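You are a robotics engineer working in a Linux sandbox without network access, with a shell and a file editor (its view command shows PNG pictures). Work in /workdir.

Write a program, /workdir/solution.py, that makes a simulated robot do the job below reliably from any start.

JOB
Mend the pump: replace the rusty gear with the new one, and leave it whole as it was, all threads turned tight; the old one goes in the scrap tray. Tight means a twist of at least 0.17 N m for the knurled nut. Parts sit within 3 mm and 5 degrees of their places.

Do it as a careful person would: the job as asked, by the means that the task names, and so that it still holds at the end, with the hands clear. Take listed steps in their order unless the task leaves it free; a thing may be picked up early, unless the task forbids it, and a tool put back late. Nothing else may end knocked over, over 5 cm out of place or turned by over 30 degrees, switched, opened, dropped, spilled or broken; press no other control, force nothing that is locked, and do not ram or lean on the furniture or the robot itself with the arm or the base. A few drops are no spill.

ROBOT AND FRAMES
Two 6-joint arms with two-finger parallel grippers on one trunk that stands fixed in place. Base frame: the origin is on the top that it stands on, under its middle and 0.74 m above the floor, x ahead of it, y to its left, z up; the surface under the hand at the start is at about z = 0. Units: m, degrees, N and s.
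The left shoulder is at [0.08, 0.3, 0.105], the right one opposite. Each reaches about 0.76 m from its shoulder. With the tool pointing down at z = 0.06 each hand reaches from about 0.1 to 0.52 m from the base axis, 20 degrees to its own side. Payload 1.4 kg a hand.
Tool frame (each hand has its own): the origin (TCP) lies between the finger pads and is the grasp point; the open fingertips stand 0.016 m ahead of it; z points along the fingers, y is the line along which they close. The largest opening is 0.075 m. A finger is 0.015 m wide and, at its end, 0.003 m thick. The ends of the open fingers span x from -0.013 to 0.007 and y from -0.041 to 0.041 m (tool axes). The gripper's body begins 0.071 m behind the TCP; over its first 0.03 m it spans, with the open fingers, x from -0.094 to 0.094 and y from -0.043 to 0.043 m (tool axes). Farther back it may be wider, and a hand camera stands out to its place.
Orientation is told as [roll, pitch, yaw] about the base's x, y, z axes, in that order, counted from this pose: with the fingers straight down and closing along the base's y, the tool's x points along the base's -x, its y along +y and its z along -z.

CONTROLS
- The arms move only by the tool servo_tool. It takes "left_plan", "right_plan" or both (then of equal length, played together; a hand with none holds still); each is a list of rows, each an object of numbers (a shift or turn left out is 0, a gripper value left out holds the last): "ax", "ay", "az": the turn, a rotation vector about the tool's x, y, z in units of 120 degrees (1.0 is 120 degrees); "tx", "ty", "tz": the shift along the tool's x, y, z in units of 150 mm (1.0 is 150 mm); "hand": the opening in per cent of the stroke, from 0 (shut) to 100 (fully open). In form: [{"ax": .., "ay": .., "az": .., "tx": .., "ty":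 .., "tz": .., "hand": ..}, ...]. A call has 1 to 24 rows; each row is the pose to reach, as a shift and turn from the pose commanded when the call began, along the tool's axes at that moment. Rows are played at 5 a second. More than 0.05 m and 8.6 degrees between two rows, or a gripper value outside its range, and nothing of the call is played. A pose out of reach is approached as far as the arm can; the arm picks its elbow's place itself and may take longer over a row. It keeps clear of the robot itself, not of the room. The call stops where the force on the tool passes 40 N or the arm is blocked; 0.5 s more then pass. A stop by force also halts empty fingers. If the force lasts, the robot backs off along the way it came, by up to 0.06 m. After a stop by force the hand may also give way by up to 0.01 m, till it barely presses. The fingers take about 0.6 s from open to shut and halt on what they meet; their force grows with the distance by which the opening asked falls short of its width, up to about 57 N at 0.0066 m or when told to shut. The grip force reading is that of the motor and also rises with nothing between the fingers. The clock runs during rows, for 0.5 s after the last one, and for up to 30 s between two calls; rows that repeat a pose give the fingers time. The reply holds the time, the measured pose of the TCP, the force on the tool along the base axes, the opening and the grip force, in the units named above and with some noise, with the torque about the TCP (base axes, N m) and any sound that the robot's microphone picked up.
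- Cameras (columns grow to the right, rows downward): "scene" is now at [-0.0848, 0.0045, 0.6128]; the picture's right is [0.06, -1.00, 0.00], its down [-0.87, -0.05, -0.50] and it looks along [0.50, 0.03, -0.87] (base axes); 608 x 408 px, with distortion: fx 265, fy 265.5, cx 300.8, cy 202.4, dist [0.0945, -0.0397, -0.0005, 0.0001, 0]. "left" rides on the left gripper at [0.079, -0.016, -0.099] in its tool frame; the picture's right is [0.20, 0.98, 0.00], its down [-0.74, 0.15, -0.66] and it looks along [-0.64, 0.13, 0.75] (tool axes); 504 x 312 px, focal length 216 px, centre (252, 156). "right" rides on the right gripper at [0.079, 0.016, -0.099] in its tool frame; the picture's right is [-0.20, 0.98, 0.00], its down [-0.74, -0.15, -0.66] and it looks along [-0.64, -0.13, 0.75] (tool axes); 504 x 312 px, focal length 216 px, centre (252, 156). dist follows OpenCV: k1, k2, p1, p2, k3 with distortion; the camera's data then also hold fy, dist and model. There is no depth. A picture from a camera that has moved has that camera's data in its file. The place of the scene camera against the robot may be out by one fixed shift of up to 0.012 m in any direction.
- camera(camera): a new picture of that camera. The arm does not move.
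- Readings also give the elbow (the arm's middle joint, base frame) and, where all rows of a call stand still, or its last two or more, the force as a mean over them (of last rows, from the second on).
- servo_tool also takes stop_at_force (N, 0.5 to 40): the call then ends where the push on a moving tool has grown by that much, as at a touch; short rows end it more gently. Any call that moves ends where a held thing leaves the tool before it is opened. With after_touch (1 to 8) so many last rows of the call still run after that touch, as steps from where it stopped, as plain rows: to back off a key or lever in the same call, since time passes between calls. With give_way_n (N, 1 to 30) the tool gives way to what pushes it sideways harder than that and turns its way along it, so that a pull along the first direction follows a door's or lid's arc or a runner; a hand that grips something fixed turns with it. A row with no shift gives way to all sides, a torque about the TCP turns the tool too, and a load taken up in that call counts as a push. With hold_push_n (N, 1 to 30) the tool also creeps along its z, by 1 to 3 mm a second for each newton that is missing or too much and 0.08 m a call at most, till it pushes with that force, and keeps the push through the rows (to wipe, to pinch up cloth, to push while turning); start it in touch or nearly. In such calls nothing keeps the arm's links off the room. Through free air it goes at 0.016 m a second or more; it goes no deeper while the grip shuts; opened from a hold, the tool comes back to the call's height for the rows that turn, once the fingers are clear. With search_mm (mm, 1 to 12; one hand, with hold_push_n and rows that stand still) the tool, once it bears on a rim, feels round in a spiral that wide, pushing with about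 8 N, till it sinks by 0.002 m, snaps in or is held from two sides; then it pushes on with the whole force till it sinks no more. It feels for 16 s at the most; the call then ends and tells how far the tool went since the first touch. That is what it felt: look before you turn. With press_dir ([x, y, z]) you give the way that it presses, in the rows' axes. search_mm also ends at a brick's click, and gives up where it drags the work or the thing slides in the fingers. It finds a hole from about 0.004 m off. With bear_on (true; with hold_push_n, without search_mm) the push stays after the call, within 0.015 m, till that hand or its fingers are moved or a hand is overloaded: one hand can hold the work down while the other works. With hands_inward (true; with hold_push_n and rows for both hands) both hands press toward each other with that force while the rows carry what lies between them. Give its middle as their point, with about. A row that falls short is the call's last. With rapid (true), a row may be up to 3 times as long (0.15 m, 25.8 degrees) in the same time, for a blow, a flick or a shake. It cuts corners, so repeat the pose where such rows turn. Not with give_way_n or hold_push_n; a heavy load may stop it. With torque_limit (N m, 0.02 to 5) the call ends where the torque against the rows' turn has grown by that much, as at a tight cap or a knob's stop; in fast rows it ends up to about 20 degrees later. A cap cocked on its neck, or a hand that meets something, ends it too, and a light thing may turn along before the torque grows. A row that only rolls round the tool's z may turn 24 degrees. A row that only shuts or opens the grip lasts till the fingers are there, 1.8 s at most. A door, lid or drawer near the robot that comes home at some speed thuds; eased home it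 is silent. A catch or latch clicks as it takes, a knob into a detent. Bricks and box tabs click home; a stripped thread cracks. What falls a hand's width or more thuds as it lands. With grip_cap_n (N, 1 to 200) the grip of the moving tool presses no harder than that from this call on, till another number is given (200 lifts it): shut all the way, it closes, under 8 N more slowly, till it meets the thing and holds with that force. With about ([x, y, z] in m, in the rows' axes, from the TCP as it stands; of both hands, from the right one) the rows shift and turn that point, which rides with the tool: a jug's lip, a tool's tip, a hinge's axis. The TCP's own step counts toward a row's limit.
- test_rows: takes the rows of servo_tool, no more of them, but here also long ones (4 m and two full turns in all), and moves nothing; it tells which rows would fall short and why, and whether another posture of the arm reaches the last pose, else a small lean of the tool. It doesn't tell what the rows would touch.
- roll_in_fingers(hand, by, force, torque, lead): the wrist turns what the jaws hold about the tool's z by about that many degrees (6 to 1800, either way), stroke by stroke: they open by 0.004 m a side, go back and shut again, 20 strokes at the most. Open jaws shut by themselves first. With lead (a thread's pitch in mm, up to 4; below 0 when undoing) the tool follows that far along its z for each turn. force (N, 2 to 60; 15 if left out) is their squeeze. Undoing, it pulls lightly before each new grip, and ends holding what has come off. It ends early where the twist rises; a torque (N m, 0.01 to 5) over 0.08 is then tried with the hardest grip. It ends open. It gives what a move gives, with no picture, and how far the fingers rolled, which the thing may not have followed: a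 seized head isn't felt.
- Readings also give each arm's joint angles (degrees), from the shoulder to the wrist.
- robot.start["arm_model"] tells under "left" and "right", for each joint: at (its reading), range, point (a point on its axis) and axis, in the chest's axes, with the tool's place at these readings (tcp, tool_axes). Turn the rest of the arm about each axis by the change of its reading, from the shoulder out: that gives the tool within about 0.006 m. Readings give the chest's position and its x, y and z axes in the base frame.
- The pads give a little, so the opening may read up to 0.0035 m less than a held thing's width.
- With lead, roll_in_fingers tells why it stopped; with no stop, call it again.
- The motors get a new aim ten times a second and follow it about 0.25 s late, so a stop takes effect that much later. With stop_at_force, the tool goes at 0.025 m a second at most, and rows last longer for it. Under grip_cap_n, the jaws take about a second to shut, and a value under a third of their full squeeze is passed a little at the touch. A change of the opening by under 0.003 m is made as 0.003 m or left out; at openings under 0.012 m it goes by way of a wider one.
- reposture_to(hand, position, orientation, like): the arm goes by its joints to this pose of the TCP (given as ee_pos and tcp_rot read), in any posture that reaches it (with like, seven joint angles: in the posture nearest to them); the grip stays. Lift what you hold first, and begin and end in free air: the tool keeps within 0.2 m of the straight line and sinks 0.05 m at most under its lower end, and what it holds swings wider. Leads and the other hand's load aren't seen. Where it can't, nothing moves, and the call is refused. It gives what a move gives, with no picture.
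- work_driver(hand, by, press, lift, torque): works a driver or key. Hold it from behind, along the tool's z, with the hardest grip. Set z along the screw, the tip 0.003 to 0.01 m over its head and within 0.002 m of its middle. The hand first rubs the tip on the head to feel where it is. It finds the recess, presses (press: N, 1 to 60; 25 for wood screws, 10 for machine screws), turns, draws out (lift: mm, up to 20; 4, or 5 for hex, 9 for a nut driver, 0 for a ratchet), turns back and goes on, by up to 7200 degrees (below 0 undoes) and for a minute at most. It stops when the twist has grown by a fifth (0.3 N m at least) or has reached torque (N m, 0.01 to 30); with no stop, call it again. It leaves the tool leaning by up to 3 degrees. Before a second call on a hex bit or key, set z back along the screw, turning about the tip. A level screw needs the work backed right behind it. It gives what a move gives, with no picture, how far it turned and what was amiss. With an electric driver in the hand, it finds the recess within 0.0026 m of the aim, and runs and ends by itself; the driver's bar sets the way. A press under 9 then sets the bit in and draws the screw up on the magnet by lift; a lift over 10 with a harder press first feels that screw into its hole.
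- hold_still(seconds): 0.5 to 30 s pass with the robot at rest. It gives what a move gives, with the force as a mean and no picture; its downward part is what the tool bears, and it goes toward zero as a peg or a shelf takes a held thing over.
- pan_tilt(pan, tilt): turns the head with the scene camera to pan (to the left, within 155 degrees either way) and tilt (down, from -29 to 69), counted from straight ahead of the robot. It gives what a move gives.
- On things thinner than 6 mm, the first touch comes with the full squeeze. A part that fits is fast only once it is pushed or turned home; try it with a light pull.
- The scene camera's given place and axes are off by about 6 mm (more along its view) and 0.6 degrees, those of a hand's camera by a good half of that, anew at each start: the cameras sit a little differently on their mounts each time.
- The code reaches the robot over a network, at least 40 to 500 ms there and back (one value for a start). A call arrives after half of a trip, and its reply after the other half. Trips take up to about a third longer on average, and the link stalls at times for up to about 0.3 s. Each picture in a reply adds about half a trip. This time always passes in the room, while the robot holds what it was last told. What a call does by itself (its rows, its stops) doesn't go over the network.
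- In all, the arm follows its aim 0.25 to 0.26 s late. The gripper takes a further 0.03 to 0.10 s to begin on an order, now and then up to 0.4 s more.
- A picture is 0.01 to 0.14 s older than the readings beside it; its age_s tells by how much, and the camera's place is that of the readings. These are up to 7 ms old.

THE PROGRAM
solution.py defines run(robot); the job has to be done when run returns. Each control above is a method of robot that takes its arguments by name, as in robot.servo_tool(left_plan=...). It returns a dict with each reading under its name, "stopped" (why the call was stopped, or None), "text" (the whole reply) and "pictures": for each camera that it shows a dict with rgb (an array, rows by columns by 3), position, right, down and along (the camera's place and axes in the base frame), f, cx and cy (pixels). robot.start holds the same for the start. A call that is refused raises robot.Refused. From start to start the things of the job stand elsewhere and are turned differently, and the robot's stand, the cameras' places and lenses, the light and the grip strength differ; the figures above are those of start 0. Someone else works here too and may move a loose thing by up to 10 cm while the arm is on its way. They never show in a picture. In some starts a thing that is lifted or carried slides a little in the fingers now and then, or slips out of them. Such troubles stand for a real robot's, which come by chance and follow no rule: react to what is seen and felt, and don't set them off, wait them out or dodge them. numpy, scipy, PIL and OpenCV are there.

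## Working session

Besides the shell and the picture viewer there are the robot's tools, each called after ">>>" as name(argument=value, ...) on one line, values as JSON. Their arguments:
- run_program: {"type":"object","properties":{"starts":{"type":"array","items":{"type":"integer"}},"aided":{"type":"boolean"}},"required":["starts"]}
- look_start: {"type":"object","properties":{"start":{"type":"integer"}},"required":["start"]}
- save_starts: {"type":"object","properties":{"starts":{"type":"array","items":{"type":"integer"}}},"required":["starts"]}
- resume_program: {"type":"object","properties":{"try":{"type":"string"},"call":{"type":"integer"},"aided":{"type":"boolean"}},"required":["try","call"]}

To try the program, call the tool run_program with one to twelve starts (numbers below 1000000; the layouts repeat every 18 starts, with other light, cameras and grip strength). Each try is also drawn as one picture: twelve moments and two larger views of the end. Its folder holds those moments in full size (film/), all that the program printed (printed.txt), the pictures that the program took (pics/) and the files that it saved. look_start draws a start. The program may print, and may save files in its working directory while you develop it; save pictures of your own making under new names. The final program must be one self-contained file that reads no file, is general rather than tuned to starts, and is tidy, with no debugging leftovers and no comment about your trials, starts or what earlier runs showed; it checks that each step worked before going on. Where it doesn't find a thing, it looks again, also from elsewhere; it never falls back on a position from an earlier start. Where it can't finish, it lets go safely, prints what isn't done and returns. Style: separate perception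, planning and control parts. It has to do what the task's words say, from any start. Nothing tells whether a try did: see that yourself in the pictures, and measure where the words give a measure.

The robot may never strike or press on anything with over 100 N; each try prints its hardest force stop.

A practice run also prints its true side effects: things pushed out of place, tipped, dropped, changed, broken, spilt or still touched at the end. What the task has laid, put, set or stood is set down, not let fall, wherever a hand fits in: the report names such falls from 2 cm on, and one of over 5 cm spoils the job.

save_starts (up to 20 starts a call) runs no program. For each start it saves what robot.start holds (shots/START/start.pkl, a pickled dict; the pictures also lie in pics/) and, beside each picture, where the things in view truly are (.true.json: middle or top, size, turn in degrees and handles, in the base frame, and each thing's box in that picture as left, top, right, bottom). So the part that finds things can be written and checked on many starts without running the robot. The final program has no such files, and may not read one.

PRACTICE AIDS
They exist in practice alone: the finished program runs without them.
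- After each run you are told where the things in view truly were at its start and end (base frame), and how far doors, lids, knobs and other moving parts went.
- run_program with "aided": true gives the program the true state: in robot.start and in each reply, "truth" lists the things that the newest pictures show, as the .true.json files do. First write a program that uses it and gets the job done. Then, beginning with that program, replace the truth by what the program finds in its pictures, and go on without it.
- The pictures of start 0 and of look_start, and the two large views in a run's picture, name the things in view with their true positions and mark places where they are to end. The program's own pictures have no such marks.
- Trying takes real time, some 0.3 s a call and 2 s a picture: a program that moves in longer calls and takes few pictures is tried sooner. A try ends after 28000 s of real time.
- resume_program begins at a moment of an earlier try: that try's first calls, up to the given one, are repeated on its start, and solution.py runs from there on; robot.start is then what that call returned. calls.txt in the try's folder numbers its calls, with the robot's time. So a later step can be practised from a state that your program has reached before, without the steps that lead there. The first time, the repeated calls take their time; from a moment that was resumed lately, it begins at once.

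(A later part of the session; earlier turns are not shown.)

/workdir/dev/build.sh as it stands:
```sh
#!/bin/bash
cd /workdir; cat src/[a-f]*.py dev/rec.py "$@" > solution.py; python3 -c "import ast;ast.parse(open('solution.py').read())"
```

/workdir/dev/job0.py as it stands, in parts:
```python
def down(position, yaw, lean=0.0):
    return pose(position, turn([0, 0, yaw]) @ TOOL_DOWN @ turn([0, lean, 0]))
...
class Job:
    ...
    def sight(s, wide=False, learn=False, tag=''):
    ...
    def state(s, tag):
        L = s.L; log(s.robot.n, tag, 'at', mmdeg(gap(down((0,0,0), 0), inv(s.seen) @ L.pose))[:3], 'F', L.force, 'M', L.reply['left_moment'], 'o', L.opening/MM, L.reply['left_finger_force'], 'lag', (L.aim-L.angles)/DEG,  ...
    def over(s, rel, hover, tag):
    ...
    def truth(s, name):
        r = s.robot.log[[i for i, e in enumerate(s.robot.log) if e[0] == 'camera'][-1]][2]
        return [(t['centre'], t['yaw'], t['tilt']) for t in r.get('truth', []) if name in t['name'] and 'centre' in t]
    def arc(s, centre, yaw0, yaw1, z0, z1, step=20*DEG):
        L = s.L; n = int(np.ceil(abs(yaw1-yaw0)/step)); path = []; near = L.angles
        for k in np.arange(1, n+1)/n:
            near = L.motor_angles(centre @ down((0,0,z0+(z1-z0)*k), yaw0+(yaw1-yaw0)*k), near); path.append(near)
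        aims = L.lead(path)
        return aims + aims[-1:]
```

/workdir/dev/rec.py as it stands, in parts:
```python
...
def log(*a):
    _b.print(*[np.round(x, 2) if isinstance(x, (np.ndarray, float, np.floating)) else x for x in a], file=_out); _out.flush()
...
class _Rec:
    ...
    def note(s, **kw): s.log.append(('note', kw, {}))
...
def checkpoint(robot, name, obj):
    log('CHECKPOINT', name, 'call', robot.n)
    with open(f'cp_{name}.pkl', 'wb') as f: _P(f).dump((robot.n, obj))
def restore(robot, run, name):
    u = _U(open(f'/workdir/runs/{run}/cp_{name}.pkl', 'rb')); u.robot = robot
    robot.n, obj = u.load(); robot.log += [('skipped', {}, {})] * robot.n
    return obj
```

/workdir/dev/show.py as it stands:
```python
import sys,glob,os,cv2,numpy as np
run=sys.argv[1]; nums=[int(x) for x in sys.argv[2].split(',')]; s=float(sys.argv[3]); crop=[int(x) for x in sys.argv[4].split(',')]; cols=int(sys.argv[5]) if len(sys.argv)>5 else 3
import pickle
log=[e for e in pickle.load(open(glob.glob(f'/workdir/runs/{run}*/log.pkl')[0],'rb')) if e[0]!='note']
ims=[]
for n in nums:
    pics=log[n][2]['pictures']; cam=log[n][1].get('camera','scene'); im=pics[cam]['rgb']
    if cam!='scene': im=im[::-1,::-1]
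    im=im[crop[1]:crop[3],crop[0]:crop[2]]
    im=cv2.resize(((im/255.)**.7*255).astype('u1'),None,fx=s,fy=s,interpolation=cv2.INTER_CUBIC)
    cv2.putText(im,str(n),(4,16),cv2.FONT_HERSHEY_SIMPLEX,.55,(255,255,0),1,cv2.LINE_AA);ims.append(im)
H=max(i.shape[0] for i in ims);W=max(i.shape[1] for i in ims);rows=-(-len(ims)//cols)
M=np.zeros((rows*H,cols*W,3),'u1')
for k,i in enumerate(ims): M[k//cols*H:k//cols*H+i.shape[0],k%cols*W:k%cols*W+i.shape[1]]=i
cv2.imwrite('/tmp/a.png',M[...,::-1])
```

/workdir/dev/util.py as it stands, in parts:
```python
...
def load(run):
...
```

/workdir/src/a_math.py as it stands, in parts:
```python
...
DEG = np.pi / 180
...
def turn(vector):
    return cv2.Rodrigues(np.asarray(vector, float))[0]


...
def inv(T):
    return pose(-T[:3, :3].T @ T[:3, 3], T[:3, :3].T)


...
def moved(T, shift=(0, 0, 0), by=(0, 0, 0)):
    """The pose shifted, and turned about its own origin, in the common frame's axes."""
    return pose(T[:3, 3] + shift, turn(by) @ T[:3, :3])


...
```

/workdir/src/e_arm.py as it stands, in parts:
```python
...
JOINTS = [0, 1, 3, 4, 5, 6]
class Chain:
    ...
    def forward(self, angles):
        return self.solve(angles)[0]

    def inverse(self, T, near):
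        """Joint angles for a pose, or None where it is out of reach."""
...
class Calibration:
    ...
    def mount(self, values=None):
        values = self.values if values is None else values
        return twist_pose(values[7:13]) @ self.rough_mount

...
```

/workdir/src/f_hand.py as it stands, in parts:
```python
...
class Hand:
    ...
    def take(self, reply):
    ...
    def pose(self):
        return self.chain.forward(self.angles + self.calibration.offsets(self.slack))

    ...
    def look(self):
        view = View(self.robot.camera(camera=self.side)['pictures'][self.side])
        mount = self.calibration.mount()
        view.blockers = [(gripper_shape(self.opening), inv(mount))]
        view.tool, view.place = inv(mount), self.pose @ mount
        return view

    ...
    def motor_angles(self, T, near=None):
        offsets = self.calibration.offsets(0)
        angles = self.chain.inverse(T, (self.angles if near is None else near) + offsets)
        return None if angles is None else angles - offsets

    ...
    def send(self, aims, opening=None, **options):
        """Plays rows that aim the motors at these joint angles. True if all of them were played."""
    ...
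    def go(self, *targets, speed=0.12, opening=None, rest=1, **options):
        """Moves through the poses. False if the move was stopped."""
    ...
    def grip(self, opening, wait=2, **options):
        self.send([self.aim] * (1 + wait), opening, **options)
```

>>> run_program(starts=[2], aided=true)

```text
start 2: the program ran to its end; ended at 107 s after 81 calls; force stops 0; side effects: none; picture: runs/007_start2/film.png
truly, at the start (base frame, m): new gear middle [0.362, 0.007, 0.018], turned 58.0 degrees; brass wear plate middle [0.34, 0.15, 0.049], turned -90.0 degrees; pump cover middle [0.34, 0.15, 0.062], turned -90.0 degrees; knurled nut middle [0.34, 0.2, 0.073], turned -90.0 degrees; knurled nut middle [0.34, 0.1, 0.073], turned -90.0 degrees; drive sprocket middle [0.34, 0.165, 0.079], turned -90.0 degrees; scrap tray top [0.36, -0.16, 0.004], turned -90.0 degrees; ribbed rest middle [0.37, 0.385, 0.009], turned -90.0 degrees; scrap tray middle [0.36, -0.16, 0.015], turned -90.0 degrees; leaflet middle [0.632, 0.069, 0.133], turned -91.0 degrees
truly, at the end (base frame, m): long drive gear middle [0.34, 0.165, 0.056], turned -90.0 degrees; new gear middle [0.362, 0.007, 0.018], turned 58.0 degrees; brass wear plate middle [0.34, 0.15, 0.049], turned -90.0 degrees; pump cover middle [0.34, 0.15, 0.062], turned -90.0 degrees; knurled nut middle [0.34, 0.2, 0.078], turned -111.0 degrees; knurled nut middle [0.34, 0.1, 0.073], turned -90.0 degrees; drive sprocket middle [0.227, 0.214, 0.006], turned -91.0 degrees; scrap tray top [0.36, -0.16, 0.004], turned -90.0 degrees; scrap tray middle [0.36, -0.16, 0.015], turned -90.0 degrees; ribbed rest middle [0.37, 0.385, 0.009], turned -90.0 degrees; leaflet middle [0.632, 0.069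, 0.133], turned -91.0 degrees
```

```bash
cd /workdir; cat runs/007_start2/log.txt | cut -c1-200
```

```text
3 sight cal 0.6 [ 2.48  2.08 -0.84  0.99 -0.7  -1.61]
   cal [-0.56 -0.08 -0.01  0.28 -1.16  0.55  0.17] [-0.   -0.   -0.    0.02  0.02 -0.01] [339.95 150.01] -0.46
5 sight cal 0.57 [ 1.46  1.66  0.62 -0.11  0.24  0.2 ]
   cal [-0.69 -0.   -0.05  0.18 -1.08 -0.26  0.17] [-0.15 -0.02 -0.   -0.02  0.    0.03] [341.96 151.58] -1.09
7 sight cal 0.61 [ 0.77 -1.18  0.26 -0.28  0.04 -0.18]
   cal [-0.59 -0.01 -0.01  0.18 -1.05  0.15  0.17] [-0.14 -0.03 -0.   -0.05  0.05  0.04] [341.7  150.92] -0.85
9 sight cal 0.62 [-3.19 -0.39 -1.    0.3   0.15 -0.05]
   cal [-0.39  0.27 -0.42  0.18 -1.11  1.04  0.13] [-0.17 -0.06 -0.   -0.    0.16  0.06] [342.01 148.35] -0.21
   settle [ 0.2 -0.3  0.5] [-0.04 -0.09  0.33]
13 sight sprocket 0.57 [ 0.82 -0.25  0.53 -0.16 -0.01 -0.17]
   settle [ 1.1 -0.2  0.8] [-0.2 -0.7 -0.2] [ 0.3 -0.4 -0.7] [-0.13 -0.13 -0.19]
17 sight sprocket 0.59 [ 0.14 -0.5   0.29 -0.13  0.04 -0.18]
18 down at [-1.33 14.2  87.39] F [1.5 0.2 2. ] M [0.03, 0.02, 0.05] o 50.0 0.0 lag [ 0.06  0.56  0.23 -0.26 -0.29 -0.41] 
19 grip at [-0.92 14.08 86.19] F [-0.4  0.4  0.6] M [0.0, 0.01, 0.07] o 33.0 56.4 lag [ 0.12  0.56 -0.03  0.11 -0.28 -0.24] 
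20 pull at [ -0.24  16.   124.21] F [-4.2  2.8 -4.1] M [-0.02, -0.04, -0.02] o 33.0 55.5 lag [ 0.01  0.03 -0.79  0.47  0.55  0.37] heard: pop
22 touch at [-111.66   61.17   17.24] F [-1.4  0.7  9.2] M [-0.18, -0.12, -0.02] o 33.0 55.9 lag [ 0.31  1.5   1.18 -2.2   0.6  -0.03] 
23 open at [-117.81   62.37   17.94] F [-2.5  0.2 10.9] M [-0.12, -0.06, -0.03] o 49.8 0.1 lag [ 0.17  1.5   1.3  -3.72  1.48 -0.05] 
   settle [-0.6  0.7 -0.1] [ 0.04 -0.05 -0.09]
27 sight nutA 0.6 [ 0.   -0.41  0.63 -0.1   0.16 -0.1 ]
   settle [-1.2 -0.5  0.2] [ 1.4 -0.3  1. ] [-0.2 -0.3  0.5] [-0.02  0.07  0.03]
31 sight nutA 0.61 [ 0.26 -0.19  0.63 -0.01  0.12 -0.09]
32 down at [-0.31 49.92 91.75] F [ 2.5 -0.7  3.4] M [0.02, 0.09, 0.0] o 34.0 0.2 lag [ 0.34  0.43  0.79 -0.78  0.34  0.44] 
33 sight at 0.64 [ 0.76 -0.78  1.13 -0.1  -0.02 -0.13]
CHECKPOINT nutA call 33
34 grip at [-0.42 50.34 90.71] F [ 1.8 -0.3  3.6] M [-0.14, 0.01, -0.04] o 24.8 56.1 lag [ 0.34  0.48  0.6  -0.52  0.32  0.49] 
35 turned at [-1.07 49.88 90.8 ] F [ 6.  -0.4 -0.2] M [-0.24, -0.11, -0.09] o 24.8 55.9 lag [-0.08 -1.02  0.13 -0.1   0.05  1.11] 
   truth [([0.34, 0.2, 0.074], 89.0, 0), ([0.34, 0.1, 0.073], -90.0, 0)]
37 open at [-1.07 49.88 90.7 ] F [ 3.3 -0.8  0.9] M [0.0, 0.01, -0.07] o 33.8 0.1 lag [-0.08 -1.03  0.13 -0.09  0.05  1.11] 
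38 back at [ 0.49 50.54 89.8 ] F [ 4.6 -1.9  1.9] M [-0.01, 0.06, 0.04] o 33.8 0.0 lag [ 0.32 -0.76  0.37 -0.19  0.27 -0.16] 
   truth [([0.34, 0.2, 0.074], 89.0, 0), ([0.34, 0.1, 0.073], -90.0, 0)]
40 grip at [-0.32 50.45 89.9 ] F [ 2.4 -1.4  0.3] M [-0.07, 0.16, 0.1] o 24.8 55.9 lag [ 0.22 -0.78  0.4  -0.39  0.26 -0.25] 
41 turned at [-1.28 49.67 89.7 ] F [ 2.5 -0.9  0.1] M [-0.2, -0.36, -0.1] o 24.8 55.7 lag [-0.19 -1.41  0.1  -0.01 -0.03  1.25] 
   truth [([0.34, 0.2, 0.075], -93.0, 0), ([0.34, 0.1, 0.073], -90.0, 0)]
43 open at [-0.97 49.89 89.8 ] F [ 3.4 -1.6 -0.4] M [0.01, 0.0, -0.11] o 33.8 0.0 lag [-0.11 -1.39  0.1  -0.03 -0.02  0.84] 
44 back at [ 0.08 51.15 91.1 ] F [ 0.   0.5 -0.5] M [-0.06, -0.02, 0.05] o 33.8 0.1 lag [ 0.34 -0.61  0.26 -0.2   0.19 -0.25] 
   truth [([0.34, 0.2, 0.075], -93.0, 0), ([0.34, 0.1, 0.073], -90.0, 0)]
46 grip at [-0.25 51.04 91.11] F [ 3.  -0.4 -0.1] M [-0.02, 0.09, 0.04] o 24.8 56.0 lag [ 0.37 -0.61  0.27 -0.26  0.28 -0.33] 
47 turned at [-1.27 49.57 90.91] F [ 4.  -1.   0.1] M [0.0, 0.03, -0.11] o 24.8 55.6 lag [-0.07 -1.31  0.    0.08  0.22  1.27] 
   truth [([0.34, 0.2, 0.075], 85.0, 0), ([0.34, 0.1, 0.073], -90.0, 0)]
49 open at [-1.47 49.44 90.6 ] F [-0.6 -0.4 -0.3] M [0.0, -0.01, 0.02] o 33.6 0.2 lag [-0.14 -1.4   0.01  0.06  0.25  1.38] 
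50 back at [ 0.38 51.06 92.01] F [ 3.  -0.8  0.7] M [-0.02, 0.03, 0.06] o 33.6 0.1 lag [ 0.41 -0.63  0.5  -0.43  0.3  -0.06] 
   truth [([0.34, 0.2, 0.075], 85.0, 0), ([0.34, 0.1, 0.073], -90.0, 0)]
52 grip at [ 0.17 51.16 92.  ] F [ 1.7 -1.1  0.8] M [-0.03, 0.13, 0.09] o 24.8 56.2 lag [ 0.41 -0.64  0.51 -0.47  0.3  -0.15] 
53 turned at [-1.56 49.46 91.82] F [ 2.4 -1.5  0.2] M [-0.16, -0.33, -0.05] o 24.6 55.7 lag [-0.07 -1.2   0.07 -0.04  0.27  1.37] 
   truth [([0.34, 0.2, 0.076], -97.0, 0), ([0.34, 0.1, 0.073], -90.0, 0)]
55 open at [-1.15 49.4  92.21] F [ 3.3 -1.2 -0.7] M [-0.02, 0.02, -0.1] o 34.7 0.1 lag [-0.07 -1.06  0.02  0.03  0.25  0.97] 
56 back at [-0.52 50.63 92.31] F [ 3.9 -1.8  1.2] M [-0.02, 0.09, 0.03] o 34.7 0.2 lag [ 0.25 -0.54  0.24 -0.27  0.29 -0.24] 
   truth [([0.34, 0.2, 0.076], -97.0, 0), ([0.34, 0.1, 0.073], -90.0, 0)]
58 grip at [-0.41 50.44 92.31] F [ 1.9 -0.4  0.6] M [-0.03, 0.11, 0.06] o 24.6 55.6 lag [ 0.23 -0.55  0.25 -0.26  0.3  -0.15] 
59 turned at [-1.27 50.16 92.29] F [ 2.7 -0.6 -0.6] M [-0.19, -0.33, -0.08] o 24.4 55.9 lag [-0.04 -1.29  0.09 -0.07  0.06  1.18] 
   truth [([0.34, 0.2, 0.076], 81.0, 0), ([0.34, 0.1, 0.073], -90.0, 0)]
61 open at [-1.15 50.22 92.29] F [ 2.6 -0.9 -1.9] M [0.01, -0.02, -0.05] o 34.4 0.1 lag [-0.06 -1.29  0.1  -0.07  0.01  1.07] 
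62 back at [ 0.67 50.57 92.51] F [ 1.1  1.  -1.4] M [-0.11, 0.04, -0.06] o 34.4 0.0 lag [ 0.33 -0.82  0.59 -0.41  0.25 -0.15] 
   truth [([0.34, 0.2, 0.076], 81.0, 0), ([0.34, 0.1, 0.073], -90.0, 0)]
64 grip at [-0.03 50.93 92.42] F [ 2.3 -1.1  0.1] M [-0.01, 0.1, 0.02] o 24.4 56.3 lag [ 0.33 -0.78  0.53 -0.54  0.26 -0.05] 
65 turned at [-0.98 49.96 92.39] F [ 2.8 -0.1 -0.6] M [-0.19, -0.35, -0.09] o 23.3 56.6 lag [-0.13 -1.35  0.2  -0.12 -0.05  1.09] 
   truth [([0.34, 0.2, 0.077], -110.0, 0), ([0.34, 0.1, 0.073], -90.0, 0)]
67 open at [-0.66 50.27 93.41] F [ 1.9 -0.9 -0.7] M [0.0, -0.04, -0.05] o 34.2 0.0 lag [-0.05 -1.1   0.16 -0.11 -0.07  0.68] 
68 back at [ 0.96 51.16 93.01] F [ 3.7 -1.5  0.5] M [-0.03, 0.01, 0.05] o 34.2 0.1 lag [ 0.47 -0.73  0.39 -0.18  0.28 -0.03] 
   truth [([0.34, 0.2, 0.077], -110.0, 0), ([0.34, 0.1, 0.073], -90.0, 0)]
70 grip at [ 0.16 51.45 93.31] F [ 1.7 -0.5  0.1] M [0.01, 0.06, 0.03] o 23.3 55.4 lag [ 0.45 -0.7   0.42 -0.42  0.29 -0.03] 
71 turned at [-1.66 49.07 93.31] F [ 3.7 -1.2  0.1] M [-0.27, -0.42, -0.11] o 23.3 56.1 lag [-0.21 -1.46  0.26 -0.27  0.16  1.25] 
   truth [([0.34, 0.2, 0.078], 69.0, 0), ([0.34, 0.1, 0.073], -90.0, 0)]
73 open at [-0.69 49.58 97.44] F [ 4.1 -0.9  1.5] M [-0.04, 0.0, -0.08] o 34.2 0.0 lag [-0.07 -0.56  0.22 -0.16  0.14  0.76] 
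74 back at [-0.33 51.54 94.11] F [ 0.6  1.6 -0.4] M [0.01, 0.03, 0.0] o 34.2 0.0 lag [ 0.42 -0.38  0.02 -0.08  0.29 -0.15] 
   truth [([0.34, 0.2, 0.078], 69.0, 0), ([0.34, 0.1, 0.073], -90.0, 0)]
76 grip at [-0.03 51.24 94.11] F [ 2.3 -0.4  0.5] M [-0.11, 0.1, -0.03] o 23.3 55.9 lag [ 0.36 -0.38  0.01  0.02  0.22 -0.13] 
77 turned at [-1.78 49.27 93.82] F [-2.3  0.2 -0.6] M [-0.18, -0.05, -0.09] o 23.3 56.0 lag [-0.17 -1.02 -0.34  0.24  0.13  0.66] 
   truth [([0.34, 0.2, 0.078], -111.0, 0), ([0.34, 0.1, 0.073], -90.0, 0)]
79 open at [-1.47 49.46 95.32] F [ 2.8 -0.8 -1.3] M [0.02, 0.0, -0.07] o 34.2 0.0 lag [-0.05 -0.69 -0.37  0.31  0.26  0.68] 
80 back at [ 0.56 50.96 93.92] F [ 4.2 -1.7  2. ] M [-0.01, 0.06, 0.02] o 34.2 0.1 lag [ 0.36 -0.77  0.4  -0.21  0.2  -0.38] 
   truth [([0.34, 0.2, 0.078], -111.0, 0), ([0.34, 0.1, 0.073], -90.0, 0)]
```

```bash
cd /workdir
cat >> dev/rec.py <<'E'
def catch_up(robot, hands, run, upto):
    old = [e for e in _pickle.load(open(f'/workdir/runs/{run}/log.pkl', 'rb')) if e[0] != 'note']
    for name, kw, r in old[robot.n + 1:upto + 1]:
        robot.log.append((name, kw, r))
        for H in hands:
            if name == 'servo_tool' and H.side + '_plan' in kw:
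                w = kw[H.side + '_plan'][-1]
                step = pose(np.array([w['tx'], w['ty'], w['tz']]) * .15, turn(np.array([w['ax'], w['ay'], w['az']]) * 120 * DEG))
                H.aim = H.chain.inverse(H.chain.forward(H.aim) @ step, np.array(r[H.side + '_joint angles'])[JOINTS] * DEG)
            if H.side + '_ee_pos' in r: H.take(r)
    robot.n = upto
E
cat > dev/exp4.py <<'E'
def main(robot):
    J = restore(robot, '007_start2', 'nutA'); L = J.L
    catch_up(robot, [L], '007_start2', 81)
    centre = J.seen @ pose([0,.05,0]); z = .0905 + .0055
    for k in range(20):
        L.grip(0, wait=0); z0 = (inv(J.seen) @ L.pose)[2,3]
        L.send(J.arc(centre, -110*DEG, 70*DEG, z+.001, z+.007), rapid=True); J.state('turned')
        z = (inv(J.seen) @ L.pose)[2,3]
        L.look(); log('   truth', J.truth('nut'))
        if z > z0 + .004: break
        tz = [t for t in J.truth('nut') if t[0][1] > .15][0][0][2]
        z = .0905 + tz - .073
        L.send([L.motor_angles(centre @ down((0,0,z), 70*DEG))]); L.grip(.034, wait=0)
        L.send(J.arc(centre, 70*DEG, -110*DEG, z, z), rapid=True); J.state('back')
    L.go(moved(L.pose, (0,0,.02)), speed=.02); J.state('lift'); L.look(); log('   truth', J.truth('nut'))
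    checkpoint(robot, 'end', J)
E
dev/build.sh dev/job0.py dev/exp4.py
```

```text
(no output)
```

>>> resume_program(try="007_start2", call=81, aided=true)

```text
start 2: the program ran to its end; ended at 146 s after 29 calls; force stops 0; side effects: op nut0 is still touched; picture: runs/008_start2/film.png
truly, at the start (base frame, m): new gear middle [0.362, 0.007, 0.018], turned 58.0 degrees; brass wear plate middle [0.34, 0.15, 0.049], turned -90.0 degrees; pump cover middle [0.34, 0.15, 0.062], turned -90.0 degrees; knurled nut middle [0.34, 0.2, 0.073], turned -90.0 degrees; knurled nut middle [0.34, 0.1, 0.073], turned -90.0 degrees; drive sprocket middle [0.34, 0.165, 0.079], turned -90.0 degrees; scrap tray top [0.36, -0.16, 0.004], turned -90.0 degrees; ribbed rest middle [0.37, 0.385, 0.009], turned -90.0 degrees; scrap tray middle [0.36, -0.16, 0.015], turned -90.0 degrees; leaflet middle [0.632, 0.069, 0.133], turned -91.0 degrees
truly, at the end (base frame, m): long drive gear middle [0.34, 0.165, 0.056], turned -90.0 degrees; new gear middle [0.362, 0.007, 0.018], turned 58.0 degrees; brass wear plate middle [0.34, 0.15, 0.049], turned -90.0 degrees; pump cover middle [0.34, 0.15, 0.062], turned -90.0 degrees; knurled nut middle [0.342, 0.202, 0.107], turned 69.0 degrees; knurled nut middle [0.34, 0.1, 0.073], turned -90.0 degrees; drive sprocket middle [0.227, 0.214, 0.006], turned -91.0 degrees; scrap tray top [0.36, -0.16, 0.004], turned -90.0 degrees; scrap tray middle [0.36, -0.16, 0.015], turned -90.0 degrees; ribbed rest middle [0.37, 0.385, 0.009], turned -90.0 degrees; leaflet middle [0.632, 0.069, 0.133], turned -91.0 degrees
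```

```bash
cd /workdir; cat runs/008*/log.txt | cut -c1-200; tail -3 runs/008*/calls.txt
```

```text
83 turned at [-1.66 49.55 94.3 ] F [ 3.1 -1.1 -2.8] M [-0.1, -0.38, -0.06] o 23.3 56.4 lag [-0.15 -1.82 -0.13  0.16  0.11  1.38] 
   truth [([0.34, 0.2, 0.079], 68.0, 0), ([0.34, 0.1, 0.073], -90.0, 0)]
87 back at [ 0.68 50.64 95.41] F [ 3.2 -1.   1.8] M [-0.01, 0.03, 0.03] o 34.2 0.1 lag [ 0.36 -0.72  0.47 -0.25  0.29 -0.34] 
89 turned at [-1.67 49.86 96.  ] F [ 4.  -1.   0.1] M [-0.14, -0.44, -0.03] o 23.3 56.0 lag [-0.06 -1.41 -0.32  0.31  0.16  1.32] 
   truth [([0.34, 0.2, 0.079], -111.0, 0), ([0.34, 0.1, 0.073], -90.0, 0)]
93 back at [ 0.47 51.37 95.61] F [ 5.6 -3.   2. ] M [-0.02, 0.09, 0.07] o 34.2 0.0 lag [ 0.36 -0.78  0.54 -0.46  0.29 -0.24] 
95 turned at [-1.66 49.16 95.7 ] F [ 3.6 -2.  -0.7] M [-0.18, -0.29, -0.09] o 23.3 56.0 lag [-0.09 -1.61 -0.21  0.23  0.35  1.36] 
   truth [([0.34, 0.2, 0.08], 68.0, 0), ([0.34, 0.1, 0.073], -90.0, 0)]
99 back at [ 0.86 51.27 98.  ] F [ 2.5 -0.6  1.2] M [-0.04, 0.03, 0.09] o 34.2 0.0 lag [ 0.32 -0.61  0.66 -0.53  0.31 -0.15] 
101 turned at [-1.58 48.96 98.11] F [ 8.4 -1.9 -0.7] M [-0.13, 0.07, -0.13] o 23.3 55.8 lag [-0.16 -1.33 -0.17  0.17  0.26  1.07] 
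   truth [([0.34, 0.2, 0.081], -111.0, 0), ([0.34, 0.1, 0.073], -90.0, 0)]
105 back at [ 0.45 51.85 98.2 ] F [ 2.9 -0.9  1.2] M [-0.01, 0.08, 0.05] o 34.2 0.0 lag [ 0.44 -0.6   0.48 -0.43  0.4  -0.34] 
107 turned at [ -0.21  50.17 103.51] F [ 4.  -0.8 -0.3] M [-0.02, 0.04, -0.04] o 23.3 55.6 lag [-0.04 -0.98  0.5  -0.4  -0.04  0.73] 
   truth [([0.341, 0.202, 0.087], 69.0, 1), ([0.34, 0.1, 0.073], -90.0, 0)]
109 lift at [  0.06  50.36 123.31] F [-0.6  0.1 -2.4] M [-0.05, -0.03, -0.05] o 23.3 56.0 lag [ 0.   -1.17 -0.28  0.16 -0.05  0.65] 
   truth [([0.342, 0.202, 0.107], 69.0, 1), ([0.34, 0.1, 0.073], -90.0, 0)]
CHECKPOINT end call 110
108 144.3 s camera
109 146.3 s servo_tool
110 146.4 s camera
```

```bash
cd /workdir
cat >> dev/job0.py <<'E'
    def unscrew(s, y):
        L = s.L
        rel = down((0,y,.0905), -110*DEG)
        L.grip(.034); s.over(rel, .022, 'nut')
        L.go(s.seen @ rel, speed=.03); s.state('down')
        centre = s.seen @ pose([0,y,0]); z = .0905
        for k in range(20):
            L.grip(0, wait=0); z0 = (inv(s.seen) @ L.pose)[2,3]
            L.send(s.arc(centre, -110*DEG, 70*DEG, z+.001, z+(.007 if k > 10 else .002)), rapid=True); s.state('turned')
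            if (inv(s.seen) @ L.pose)[2,3] > z0 + .004: break
            z += .000625
            L.send([L.motor_angles(centre @ down((0,0,z), 70*DEG))]*2, .034)
            L.send(s.arc(centre, 70*DEG, -110*DEG, z, z), rapid=True)
        L.go(moved(L.pose, (0,0,.02)), speed=.02); s.state('lift')
    def shots(s, tag, views):
        for p, yaw in views:
            s.L.go(s.pump @ down(p, yaw*DEG)); s.sight(tag=tag)
    def put(s, spot, opening, high=.125, tag='put'):
        L = s.L
        top = spot.copy(); top[2,3] = high
        L.go(top, moved(spot, (0,0,.012))); L.look(); s.robot.note(tag=tag)
        L.go(moved(spot, (0,0,-.004)), speed=.015); s.state('touch'); L.look()
        L.grip(opening); s.state('open')
        L.go(moved(spot, (0,0,.025)), speed=.05); L.look(); log('   truth', s.truth(''))
        L.go(top); L.look()
E
cat > dev/exp5.py <<'E'
def main(robot):
    J = restore(robot, '008_start2', 'end'); L = J.L
    J.parts.remove('nutA')
    L.go(J.pump @ down((0,.05,.125), -20*DEG)); L.look()
    J.put(J.pump @ down((-.11,.0,.029), -90*DEG), .04)
    J.unscrew(-.05); J.parts.remove('nutB')
    L.go(J.pump @ down((0,-.05,.125), -20*DEG)); L.look()
    J.put(J.pump @ down((-.11,-.06,.029), -90*DEG), .04)
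    L.grip(.075)
    J.shots('studs', [((0,0,.115), -90), ((0,.03,.11), -90), ((0,-.04,.11), -90), ((0,.04,.11), 0), ((0,-.04,.11), 0), ((0,0,.11), 60)])
    checkpoint(robot, 'cover', J)
    rel = down((0,.003,.069), -90*DEG)
    L.go(J.pump @ down((0,0,.12), -20*DEG))
    L.grip(.066); J.over(rel, .025, 'cover')
    L.go(J.seen @ rel, speed=.03); J.state('down'); J.sight(tag='at')
    L.grip(0); J.state('grip'); J.sight(tag='gripped')
    J.parts.remove('cover')
    for h in (.015, .03, .05):
        L.go(J.seen @ pose([0,0,h]) @ rel, speed=.02); J.state('lift'); J.sight(tag='lifted cover'); log('   truth', J.truth('cover'))
    checkpoint(robot, 'end', J)
E
dev/build.sh dev/job0.py dev/exp5.py
```

```text
(no output)
```

>>> resume_program(try="008_start2", call=110, aided=true)

```text
start 2: the program ran to its end; ended at 310 s after 112 calls; force stops 0; side effects: op cover is still touched; picture: runs/009_start2/film.png
truly, at the start (base frame, m): new gear middle [0.362, 0.007, 0.018], turned 58.0 degrees; brass wear plate middle [0.34, 0.15, 0.049], turned -90.0 degrees; pump cover middle [0.34, 0.15, 0.062], turned -90.0 degrees; knurled nut middle [0.34, 0.2, 0.073], turned -90.0 degrees; knurled nut middle [0.34, 0.1, 0.073], turned -90.0 degrees; drive sprocket middle [0.34, 0.165, 0.079], turned -90.0 degrees; scrap tray top [0.36, -0.16, 0.004], turned -90.0 degrees; ribbed rest middle [0.37, 0.385, 0.009], turned -90.0 degrees; scrap tray middle [0.36, -0.16, 0.015], turned -90.0 degrees; leaflet middle [0.632, 0.069, 0.133], turned -91.0 degrees
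truly, at the end (base frame, m): new gear middle [0.362, 0.007, 0.018], turned 58.0 degrees; brass wear plate middle [0.34, 0.15, 0.049], turned -90.0 degrees; pump cover middle [0.34, 0.149, 0.108], turned -90.0 degrees; knurled nut middle [0.228, 0.15, 0.012], turned -92.0 degrees; knurled nut middle [0.231, 0.092, 0.012], turned -91.0 degrees; drive sprocket middle [0.227, 0.214, 0.006], turned -91.0 degrees; scrap tray top [0.36, -0.16, 0.004], turned -90.0 degrees; scrap tray middle [0.36, -0.16, 0.015], turned -90.0 degrees; ribbed rest middle [0.37, 0.385, 0.009], turned -90.0 degrees; leaflet middle [0.632, 0.069, 0.133], turned -91.0 degrees
```

```bash
cd /workdir; cat runs/009*/log.txt | cut -c1-260; tail -3 runs/009*/calls.txt
```

```text
115 touch at [-112.01    0.05   29.94] F [ 2.2 -2.7  8.4] M [0.01, 0.13, -0.04] o 23.3 56.2 lag [ 0.26  1.11  1.39 -2.    0.67  0.63] 
117 open at [-112.31    0.24   30.45] F [-1.   1.3 -0.2] M [0.0, 0.03, 0.01] o 40.3 0.1 lag [ 0.36  1.08  1.53 -2.27  0.75  0.68] 
   truth [([0.34, 0.165, 0.056], -90.0, 0), ([0.362, 0.007, 0.018], 58.0, 0), ([0.34, 0.15, 0.049], -90.0, 0), ([0.34, 0.15, 0.062], -90.0, 0), ([0.228, 0.15, 0.012], -92.0, 0), ([0.34, 0.1, 0.073], -90.0, 0), ([0.227, 0.214, 0.006], -91.0, 0), ([0.36, -0.16, 
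   settle [-2.1 -0.7 -0.1] [ 0.    0.11 -0.03]
124 sight nut 0.63 [ 0.77 -0.49  1.36 -0.16  0.17 -0.14]
   settle [ 0.4  0.1 -0.5] [-0.3  0.3 -0.5] [-0.1  0.1 -0.2] [ 0.08 -0.04  0.12]
128 sight nut 0.63 [ 1.15 -1.01  1.4  -0.2   0.05 -0.25]
129 down at [ -0.32 -49.71  91.59] F [2.  0.9 4.1] M [0.03, 0.09, -0.01] o 34.2 0.0 lag [ 0.47  0.53  0.82 -0.68  0.51  0.29] 
131 turned at [ -1.07 -51.06  91.15] F [ 3.5 -2.9  0.7] M [0.06, -0.16, 0.0] o 24.8 55.7 lag [-0.08 -0.75  0.35 -0.21  0.44  1.02] 
135 turned at [ -1.54 -52.36  89.24] F [ 1.6 -2.7 -0.1] M [-0.35, -0.48, -0.08] o 24.8 56.1 lag [-0.08 -1.22  0.3  -0.03  0.91  1.33] 
139 turned at [ -1.26 -51.65  90.24] F [ 3.8 -2.7  0. ] M [0.01, -0.03, -0.08] o 24.8 55.9 lag [-0.12 -1.13  0.33 -0.12  0.57  1.1 ] 
143 turned at [ -1.36 -51.66  90.34] F [ 7.8 -5.6  1.7] M [0.06, 0.06, -0.11] o 24.6 55.9 lag [-0.24 -0.88 -0.07  0.29  1.1   0.95] 
147 turned at [ -1.26 -51.66  91.23] F [ 1.3 -2.6 -0.9] M [-0.16, -0.3, -0.05] o 23.5 55.9 lag [-0.09 -1.28  0.46 -0.27  0.62  1.11] 
151 turned at [ -1.84 -52.16  90.65] F [ 0.8 -0.3 -0.6] M [-0.19, -0.47, -0.06] o 23.1 56.1 lag [-0.07 -1.28  0.12  0.07  0.92  1.28] 
155 turned at [ -1.25 -51.94  91.14] F [ 2.8 -2.  -0.5] M [-0.18, -0.33, -0.08] o 23.3 56.0 lag [-0.17 -1.54  0.5  -0.22  0.55  1.28] 
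159 turned at [ -1.27 -51.07  92.42] F [-1.5  1.   0.4] M [-0.29, -0.49, -0.13] o 23.3 56.1 lag [-0.08 -1.26  0.3  -0.16  0.47  1.12] 
163 turned at [ -1.75 -52.67  93.77] F [ 4.5 -4.2 -0.6] M [0.05, 0.04, -0.07] o 23.3 56.0 lag [-0.18 -1.08  0.17 -0.    0.85  0.73] 
167 turned at [ -1.38 -52.17  95.95] F [ 4.1 -3.   0.4] M [0.0, -0.22, -0.13] o 23.3 56.3 lag [-0.19 -1.1   0.59 -0.37  0.61  1.12] 
171 turned at [ -1.55 -52.28  94.05] F [ 2.8 -0.9  0.1] M [-0.31, -0.33, -0.13] o 23.3 55.8 lag [-0.07 -1.43  0.38 -0.2   0.91  1.03] 
175 turned at [ -1.36 -52.27  96.22] F [ 3.4 -3.2 -0.4] M [-0.18, -0.34, -0.07] o 23.3 55.6 lag [-0.13 -1.81  0.12  0.21  0.75  1.5 ] 
179 turned at [  1.38 -49.85 102.71] F [ 6.7 -3.4  2.1] M [0.04, 0.08, -0.05] o 23.3 55.7 lag [-0.   -1.15  0.76 -0.37 -0.14  0.61] 
180 lift at [  1.32 -49.3  121.82] F [-1.2  0.4 -3.7] M [-0.03, -0.04, -0.05] o 23.3 55.9 lag [ 0.09 -1.09 -0.51  0.28 -0.13  0.6 ] 
185 touch at [-110.18  -58.84   26.99] F [ 0.7 -3.1  6.4] M [0.03, 0.22, 0.0] o 23.3 55.7 lag [-0.    0.86  1.02 -1.27  0.52  0.14] 
187 open at [-110.65  -58.53   27.29] F [-1.2  0.3 -0.4] M [0.01, -0.01, 0.05] o 40.3 0.1 lag [-0.01  0.86  1.08 -1.49  0.6   0.18] 
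   truth [([0.362, 0.007, 0.018], 58.0, 0), ([0.34, 0.15, 0.049], -90.0, 0), ([0.34, 0.15, 0.062], -90.0, 0), ([0.228, 0.15, 0.012], -92.0, 0), ([0.231, 0.092, 0.012], -91.0, 0), ([0.227, 0.214, 0.006], -91.0, 0), ([0.36, -0.16, 0.015], -90.0, 0), ([0.37, 0.38
194 sight studs 0.61 [ 0.19 -0.09  0.82 -0.17  0.11 -0.16]
196 sight studs 0.59 [ 0.63 -0.49  0.48 -0.1   0.04 -0.13]
198 sight studs 0.63 [-0.23 -0.98  1.19 -0.27  0.2  -0.11]
200 sight studs 0.62 [-0.99  0.62  0.09  0.11  0.13 -0.05]
202 sight studs 0.6 [-1.08 -0.94  0.13 -0.1   0.06 -0.02]
204 sight studs 0.63 [-0.02 -0.99  0.27  0.03 -0.03 -0.02]
CHECKPOINT cover call 204
   settle [-0.   0.2  2.3] [-0.17 -0.52 -0.1 ]
208 sight cover 0.61 [ 0.32 -1.09  1.02 -0.23  0.01 -0.18]
   settle [-0.5  0.1  0.5] [ 0.2 -0.3  0.5] [ 0.  -0.5  0.4] [-0.09  0.07  0.31]
212 sight cover 0.6 [ 0.1  -0.6   0.7  -0.16  0.09 -0.17]
213 down at [ 0.03  2.77 69.42] F [-0.6 -1.2  1.9] M [0.01, 0.05, -0.01] o 65.9 0.1 lag [-0.32  0.5   0.68 -0.53 -0.32  0.2 ] 
214 sight at 0.62 [ 0.37 -0.97  0.59 -0.16  0.06 -0.08]
215 grip at [-0.14  3.15 69.33] F [-0.8 -1.4  2. ] M [0.12, 0.07, -0.02] o 49.8 56.0 lag [-0.3   0.45  0.69 -0.52 -0.32  0.21] 
216 sight gripped 0.61 [ 0.38 -1.02  0.54 -0.16  0.06 -0.07]
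217 lift at [-0.98  3.4  78.5 ] F [-1.6  0.9 -5.6] M [0.0, -0.08, -0.01] o 49.8 55.7 lag [ 0.42 -1.02 -1.08  0.83  0.53  0.33] 
218 sight lifted cover 0.56 [-0.73 -1.09  1.65 -0.17  0.02 -0.27]
   truth [([0.34, 0.151, 0.071], -90.0, 0)]
219 lift at [ 0.92  2.38 94.48] F [ 3.3 -1.2 -4.6] M [0.03, -0.04, -0.04] o 49.8 56.2 lag [ 0.45 -1.83 -0.89  0.92  0.61  0.32] 
220 sight lifted cover 0.5 [-0.05 -0.08  2.09 -0.01 -0.07 -0.04]
   truth [([0.34, 0.149, 0.087], -90.0, 0)]
221 lift at [  0.3    2.66 114.17] F [-0.3 -0.1 -5.7] M [-0.05, -0.05, -0.01] o 49.8 55.7 lag [-0.14 -1.77 -0.99  0.83  0.85  0.44] 
222 sight lifted cover 0.46 [ 0.2   0.67  1.5   0.   -0.1  -0.02]
   truth [([0.34, 0.149, 0.108], -90.0, 1)]
CHECKPOINT end call 222
220 307.7 s camera
221 310.0 s servo_tool
222 310.0 s camera
```

```bash
cd /workdir && python3 dev/show.py 009 194,196,198,200,202,204 2 130,60,380,260 3
```

```text
(no output)
```

View /tmp/a.png

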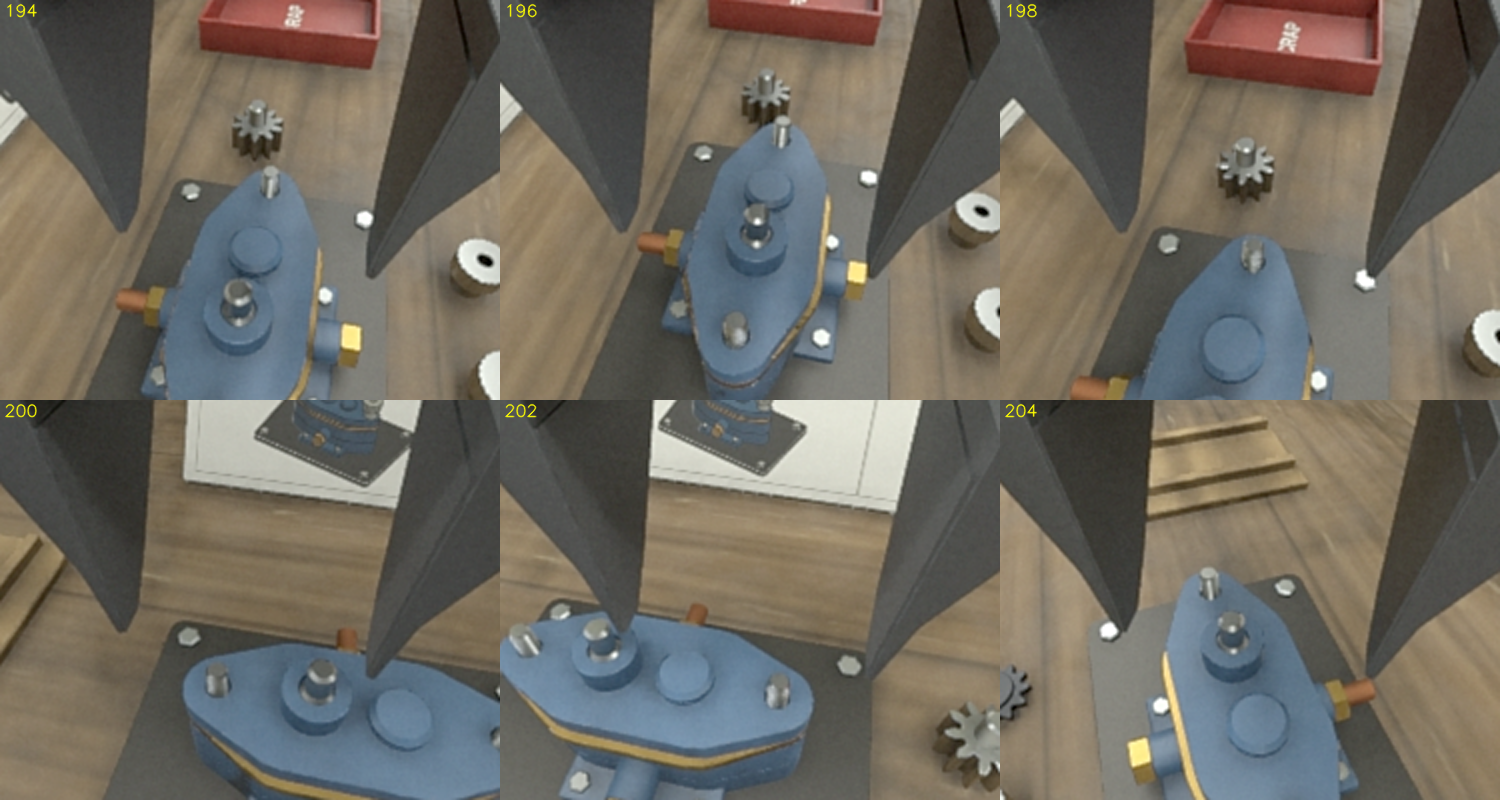

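```bash
cd /workdir && cat > dev/exp6.py <<'E'
def main(robot):
    J = restore(robot, '009_start2', 'end'); L = J.L
    J.put(J.pump @ down((-.01,.235,.035), -90*DEG), .066, high=.118)
    L.grip(.075)
    J.shots('plate', [((0,0,.115), -90), ((0,.03,.105), -90), ((0,-.04,.105), -90), ((0,.04,.11), 0), ((0,-.04,.11), 0), ((0,0,.11), 60)])
    rel = down((0,0,.059), -90*DEG)
    L.go(J.pump @ down((0,0,.12), -20*DEG))
    L.grip(.070); J.over(rel, .03, 'plate')
    L.go(J.seen @ rel, speed=.03); J.state('down'); J.sight(tag='at')
    L.grip(0); J.state('grip'); J.sight(tag='gripped')
    J.parts.remove('plate')
    for h in (.015, .035, .06):
        L.go(J.seen @ pose([0,0,h]) @ rel, speed=.02); J.state('lift'); J.sight(tag='lifted plate'); log('   truth', J.truth('plate'))
    J.put(J.pump @ down((.07,.235,.030), -90*DEG), .070, high=.118)
    L.grip(.075)
    for p, yaw in (((0.03,.235,.1), -90), ((0.03,.2,.1), -90), ((0.0,.235,.1), 0)):
        L.go(J.pump @ down(p, yaw*DEG)); L.look(); robot.note(tag='rest', place=L.pose @ L.calibration.mount(), opening=L.opening)
    J.shots('open', [((0,0,.115), -90), ((0,.03,.105), -90), ((0,-.04,.105), -90), ((0,-.02,.105), -45), ((0,.04,.11), 0), ((0,-.04,.11), 0), ((0.03,-.015,.105), 0), ((0,0,.11), 60)])
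    log('   truth', J.truth(''))
    log([t for t in robot.log[-2][2]['truth']])
    checkpoint(robot, 'end', J)
E
dev/build.sh dev/job0.py dev/exp6.py
```

```text
(no output)
```

>>> resume_program(try="009_start2", call=222, aided=true)

```text
start 2: the program ran to its end; ended at 390 s after 72 calls; force stops 0; side effects: none; picture: runs/010_start2/film.png
truly, at the start (base frame, m): new gear middle [0.362, 0.007, 0.018], turned 58.0 degrees; brass wear plate middle [0.34, 0.15, 0.049], turned -90.0 degrees; pump cover middle [0.34, 0.15, 0.062], turned -90.0 degrees; knurled nut middle [0.34, 0.2, 0.073], turned -90.0 degrees; knurled nut middle [0.34, 0.1, 0.073], turned -90.0 degrees; drive sprocket middle [0.34, 0.165, 0.079], turned -90.0 degrees; scrap tray top [0.36, -0.16, 0.004], turned -90.0 degrees; ribbed rest middle [0.37, 0.385, 0.009], turned -90.0 degrees; scrap tray middle [0.36, -0.16, 0.015], turned -90.0 degrees; leaflet middle [0.632, 0.069, 0.133], turned -91.0 degrees
truly, at the end (base frame, m): long drive gear middle [0.34, 0.165, 0.056], turned -90.0 degrees; new gear middle [0.362, 0.007, 0.018], turned 58.0 degrees; brass wear plate middle [0.409, 0.383, 0.02], turned -90.0 degrees; pump cover middle [0.329, 0.381, 0.028], turned -90.0 degrees; knurled nut middle [0.228, 0.15, 0.012], turned -92.0 degrees; knurled nut middle [0.231, 0.092, 0.012], turned -91.0 degrees; drive sprocket middle [0.227, 0.214, 0.006], turned -91.0 degrees; rusty gear middle [0.34, 0.135, 0.044], turned -72.0 degrees; scrap tray top [0.36, -0.16, 0.004], turned -90.0 degrees; scrap tray middle [0.36, -0.16, 0.015], turned -90.0 degrees; ribbed rest middle [0.37, 0.385, 0.009], turned -90.0 degrees; leaflet middle [0.632, 0.069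, 0.133], turned -91.0 degrees
```

```bash
cd /workdir; cat runs/010*/log.txt | grep -v settle | cut -c1-900; tail -1 runs/010*/calls.txt
```

```text
225 touch at [-12.58 234.53  33.28] F [-0.3  0.1  5.8] M [-0.25, -0.05, -0.06] o 49.8 56.3 lag [ 0.23  0.55  1.29 -2.28  0.19  0.15] 
227 open at [-10.55 234.65  30.77] F [0.4 0.3 2.2] M [0.0, 0.09, -0.03] o 65.7 0.0 lag [ 0.19  0.56  0.64 -0.89  0.18  0.08] 
   truth [([0.362, 0.007, 0.018], 58.0, 0), ([0.34, 0.15, 0.049], -90.0, 0), ([0.329, 0.381, 0.028], -90.0, 0), ([0.228, 0.15, 0.012], -92.0, 0), ([0.231, 0.092, 0.012], -91.0, 0), ([0.227, 0.214, 0.006], -91.0, 0), ([0.37, 0.385, 0.009], -90.0, 0), ([0.36, -0.16, 0.015], -90.0, 0), ([0.632, 0.069, 0.133], -91.0, 0)]
234 sight plate 0.68 [ 0.14 -0.16  0.56 -0.02 -0.04 -0.09]
236 sight plate 0.65 [ 0.73  0.08  0.86  0.05  0.01 -0.13]
238 sight plate 0.66 [ 0.37 -1.04  0.39 -0.23 -0.19  0.02]
240 sight plate 0.67 [-0.28 -0.22 -0.33 -0.01  0.08 -0.05]
242 sight plate 0.62 [-0.72 -0.82 -0.13 -0.16  0.17 -0.09]
244 sight plate 0.72 [-0.25 -0.68  0.06  0.01 -0.13  0.02]
248 sight plate 0.67 [ 0.57 -1.4   0.71 -0.14 -0.15 -0.22]
252 sight plate 0.67 [-0.   -0.78  0.78  0.   -0.06 -0.12]
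253 down at [-0.64 -0.07 58.7 ] F [ 0.  -0.2  2.5] M [0.0, 0.1, -0.04] o 69.7 0.0 lag [ 0.21  0.33  0.64 -0.56  0.39  0.48] 
254 sight at 0.64 [ 0.13 -1.46  0.37  0.05 -0.05 -0.16]
255 grip at [-0.14  0.55 58.42] F [ 2.  -1.5  3.3] M [-0.11, 0.05, 0.02] o 55.6 55.5 lag [ 0.24  0.39  0.41 -0.12  0.3   0.39] 
256 sight gripped 0.64 [ 0.28 -1.2   0.43  0.08 -0.16 -0.18]
257 lift at [-1.    0.81 68.06] F [ 0.7  0.  -6.4] M [-0.07, -0.1, 0.07] o 55.6 56.0 lag [ 0.31 -1.13 -1.05  0.83  0.47 -0.33] 
258 sight lifted plate 0.58 [-0.38 -0.41  1.79  0.02  0.17 -0.15]
   truth [([0.339, 0.15, 0.058], -90.0, 1)]
259 lift at [ 0.9  -0.87 91.95] F [ 2.7 -2.  -2.6] M [0.01, -0.08, 0.05] o 55.6 56.2 lag [-0.09 -1.34 -0.86  0.9  -0.02 -0.13] 
260 sight lifted plate 0.47 [ 0.03 -0.41  1.47 -0.01 -0.02 -0.03]
   truth [([0.341, 0.149, 0.083], -90.0, 0)]
261 lift at [  0.33  -1.01 116.37] F [-0.3  0.4 -4.5] M [-0.05, -0.04, -0.01] o 55.6 55.8 lag [ 0.26 -1.4  -0.88  0.85  0.7   0.48] 
262 sight lifted plate 0.41 [ 0.04  0.04  1.52  0.09 -0.03 -0.05]
   truth [([0.34, 0.149, 0.107], -90.0, 0)]
265 touch at [ 67.81 233.84  26.41] F [3.6 0.9 7. ] M [-0.19, -0.07, -0.07] o 55.6 55.2 lag [ 0.03  0.19  1.71 -2.42 -0.44 -0.39] 
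267 open at [ 66.6  233.61  22.41] F [0.9 0.2 2.1] M [-0.04, 0.05, 0.02] o 69.5 0.1 lag [ 0.07  0.45  0.39 -1.02 -0.39 -0.33] 
   truth [([0.362, 0.007, 0.018], 58.0, 0), ([0.409, 0.383, 0.02], -90.0, 0), ([0.329, 0.381, 0.028], -90.0, 0), ([0.228, 0.15, 0.012], -92.0, 0), ([0.231, 0.092, 0.012], -91.0, 0), ([0.227, 0.214, 0.006], -91.0, 0), ([0.37, 0.385, 0.009], -90.0, 0), ([0.36, -0.16, 0.015], -90.0, 0), ([0.632, 0.069, 0.133], -91.0, 0)]
280 sight open 0.65 [-0.23 -0.24  0.76  0.12  0.08 -0.14]
282 sight open 0.65 [ 0.6   0.09  1.02  0.09  0.08 -0.06]
284 sight open 0.65 [ 0.26 -0.6   1.22  0.03  0.02 -0.05]
286 sight open 0.68 [-0.19 -0.68  0.43 -0.17  0.21  0.03]
288 sight open 0.71 [-0.34 -0.2  -0.1  -0.02  0.2  -0.03]
290 sight open 0.63 [-0.59 -1.23  0.2  -0.13  0.17 -0.08]
292 sight open 0.76 [-1.36  0.08  0.13  0.02  0.29 -0.11]
294 sight open 0.67 [ 0.06 -0.77  0.15 -0.11  0.02 -0.02]
   truth [([0.34, 0.165, 0.056], -90.0, 0), ([0.362, 0.007, 0.018], 58.0, 0), ([0.409, 0.383, 0.02], -90.0, 0), ([0.329, 0.381, 0.028], -90.0, 0), ([0.228, 0.15, 0.012], -92.0, 0), ([0.231, 0.092, 0.012], -91.0, 0), ([0.227, 0.214, 0.006], -91.0, 0), ([0.34, 0.135, 0.044], -72.0, 0), ([0.36, -0.16, 0.015], -90.0, 0), ([0.37, 0.385, 0.009], -90.0, 0), ([0.632, 0.069, 0.133], -91.0, 0)]
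[{'name': 'long drive gear', 'centre': [0.34, 0.165, 0.056], 'size': [0.036, 0.034, 0.06], 'yaw': -90.0, 'tilt': 0, 'foot_top_z': [0.026, 0.086]}, {'name': 'new gear', 'centre': [0.362, 0.007, 0.018], 'size': [0.036, 0.034, 0.035], 'yaw': 58.0, 'tilt': 0, 'foot_top_z': [0.0, 0.035]}, {'name': 'brass wear plate', 'centre': [0.409, 0.383, 0.02], 'size': [0.126, 0.056, 0.005], 'yaw': -90.0, 'tilt': 0, 'foot_top_z': [0.017, 0.022]}, {'name': 'pump cover', 'centre': [0.329, 0.381, 0.028], 'size': [0.126, 0.05, 0.022], 'yaw': -90.0, 'tilt': 0, 'foot_top_z': [0.017, 0.039]}, {'name': 'knurled nut', 'centre': [0.228, 0.15, 0.012], 'size': [0.024, 0.024, 0.024], 'yaw': -92.0, 'tilt': 0, 'foot_top_z': [0.0, 0.024]}, {'name': 'knurled nut', 'centre': [0.231, 0.092, 0.012], 'size': [0.024, 0.024, 0.024], 'yaw': -91.0, 'tilt': 0, 'foot_top_z': [0.0, 0.024]}, {'name': 'drive sprocket', 'centre': [0.22
CHECKPOINT end call 294
294 389.7 s camera
```

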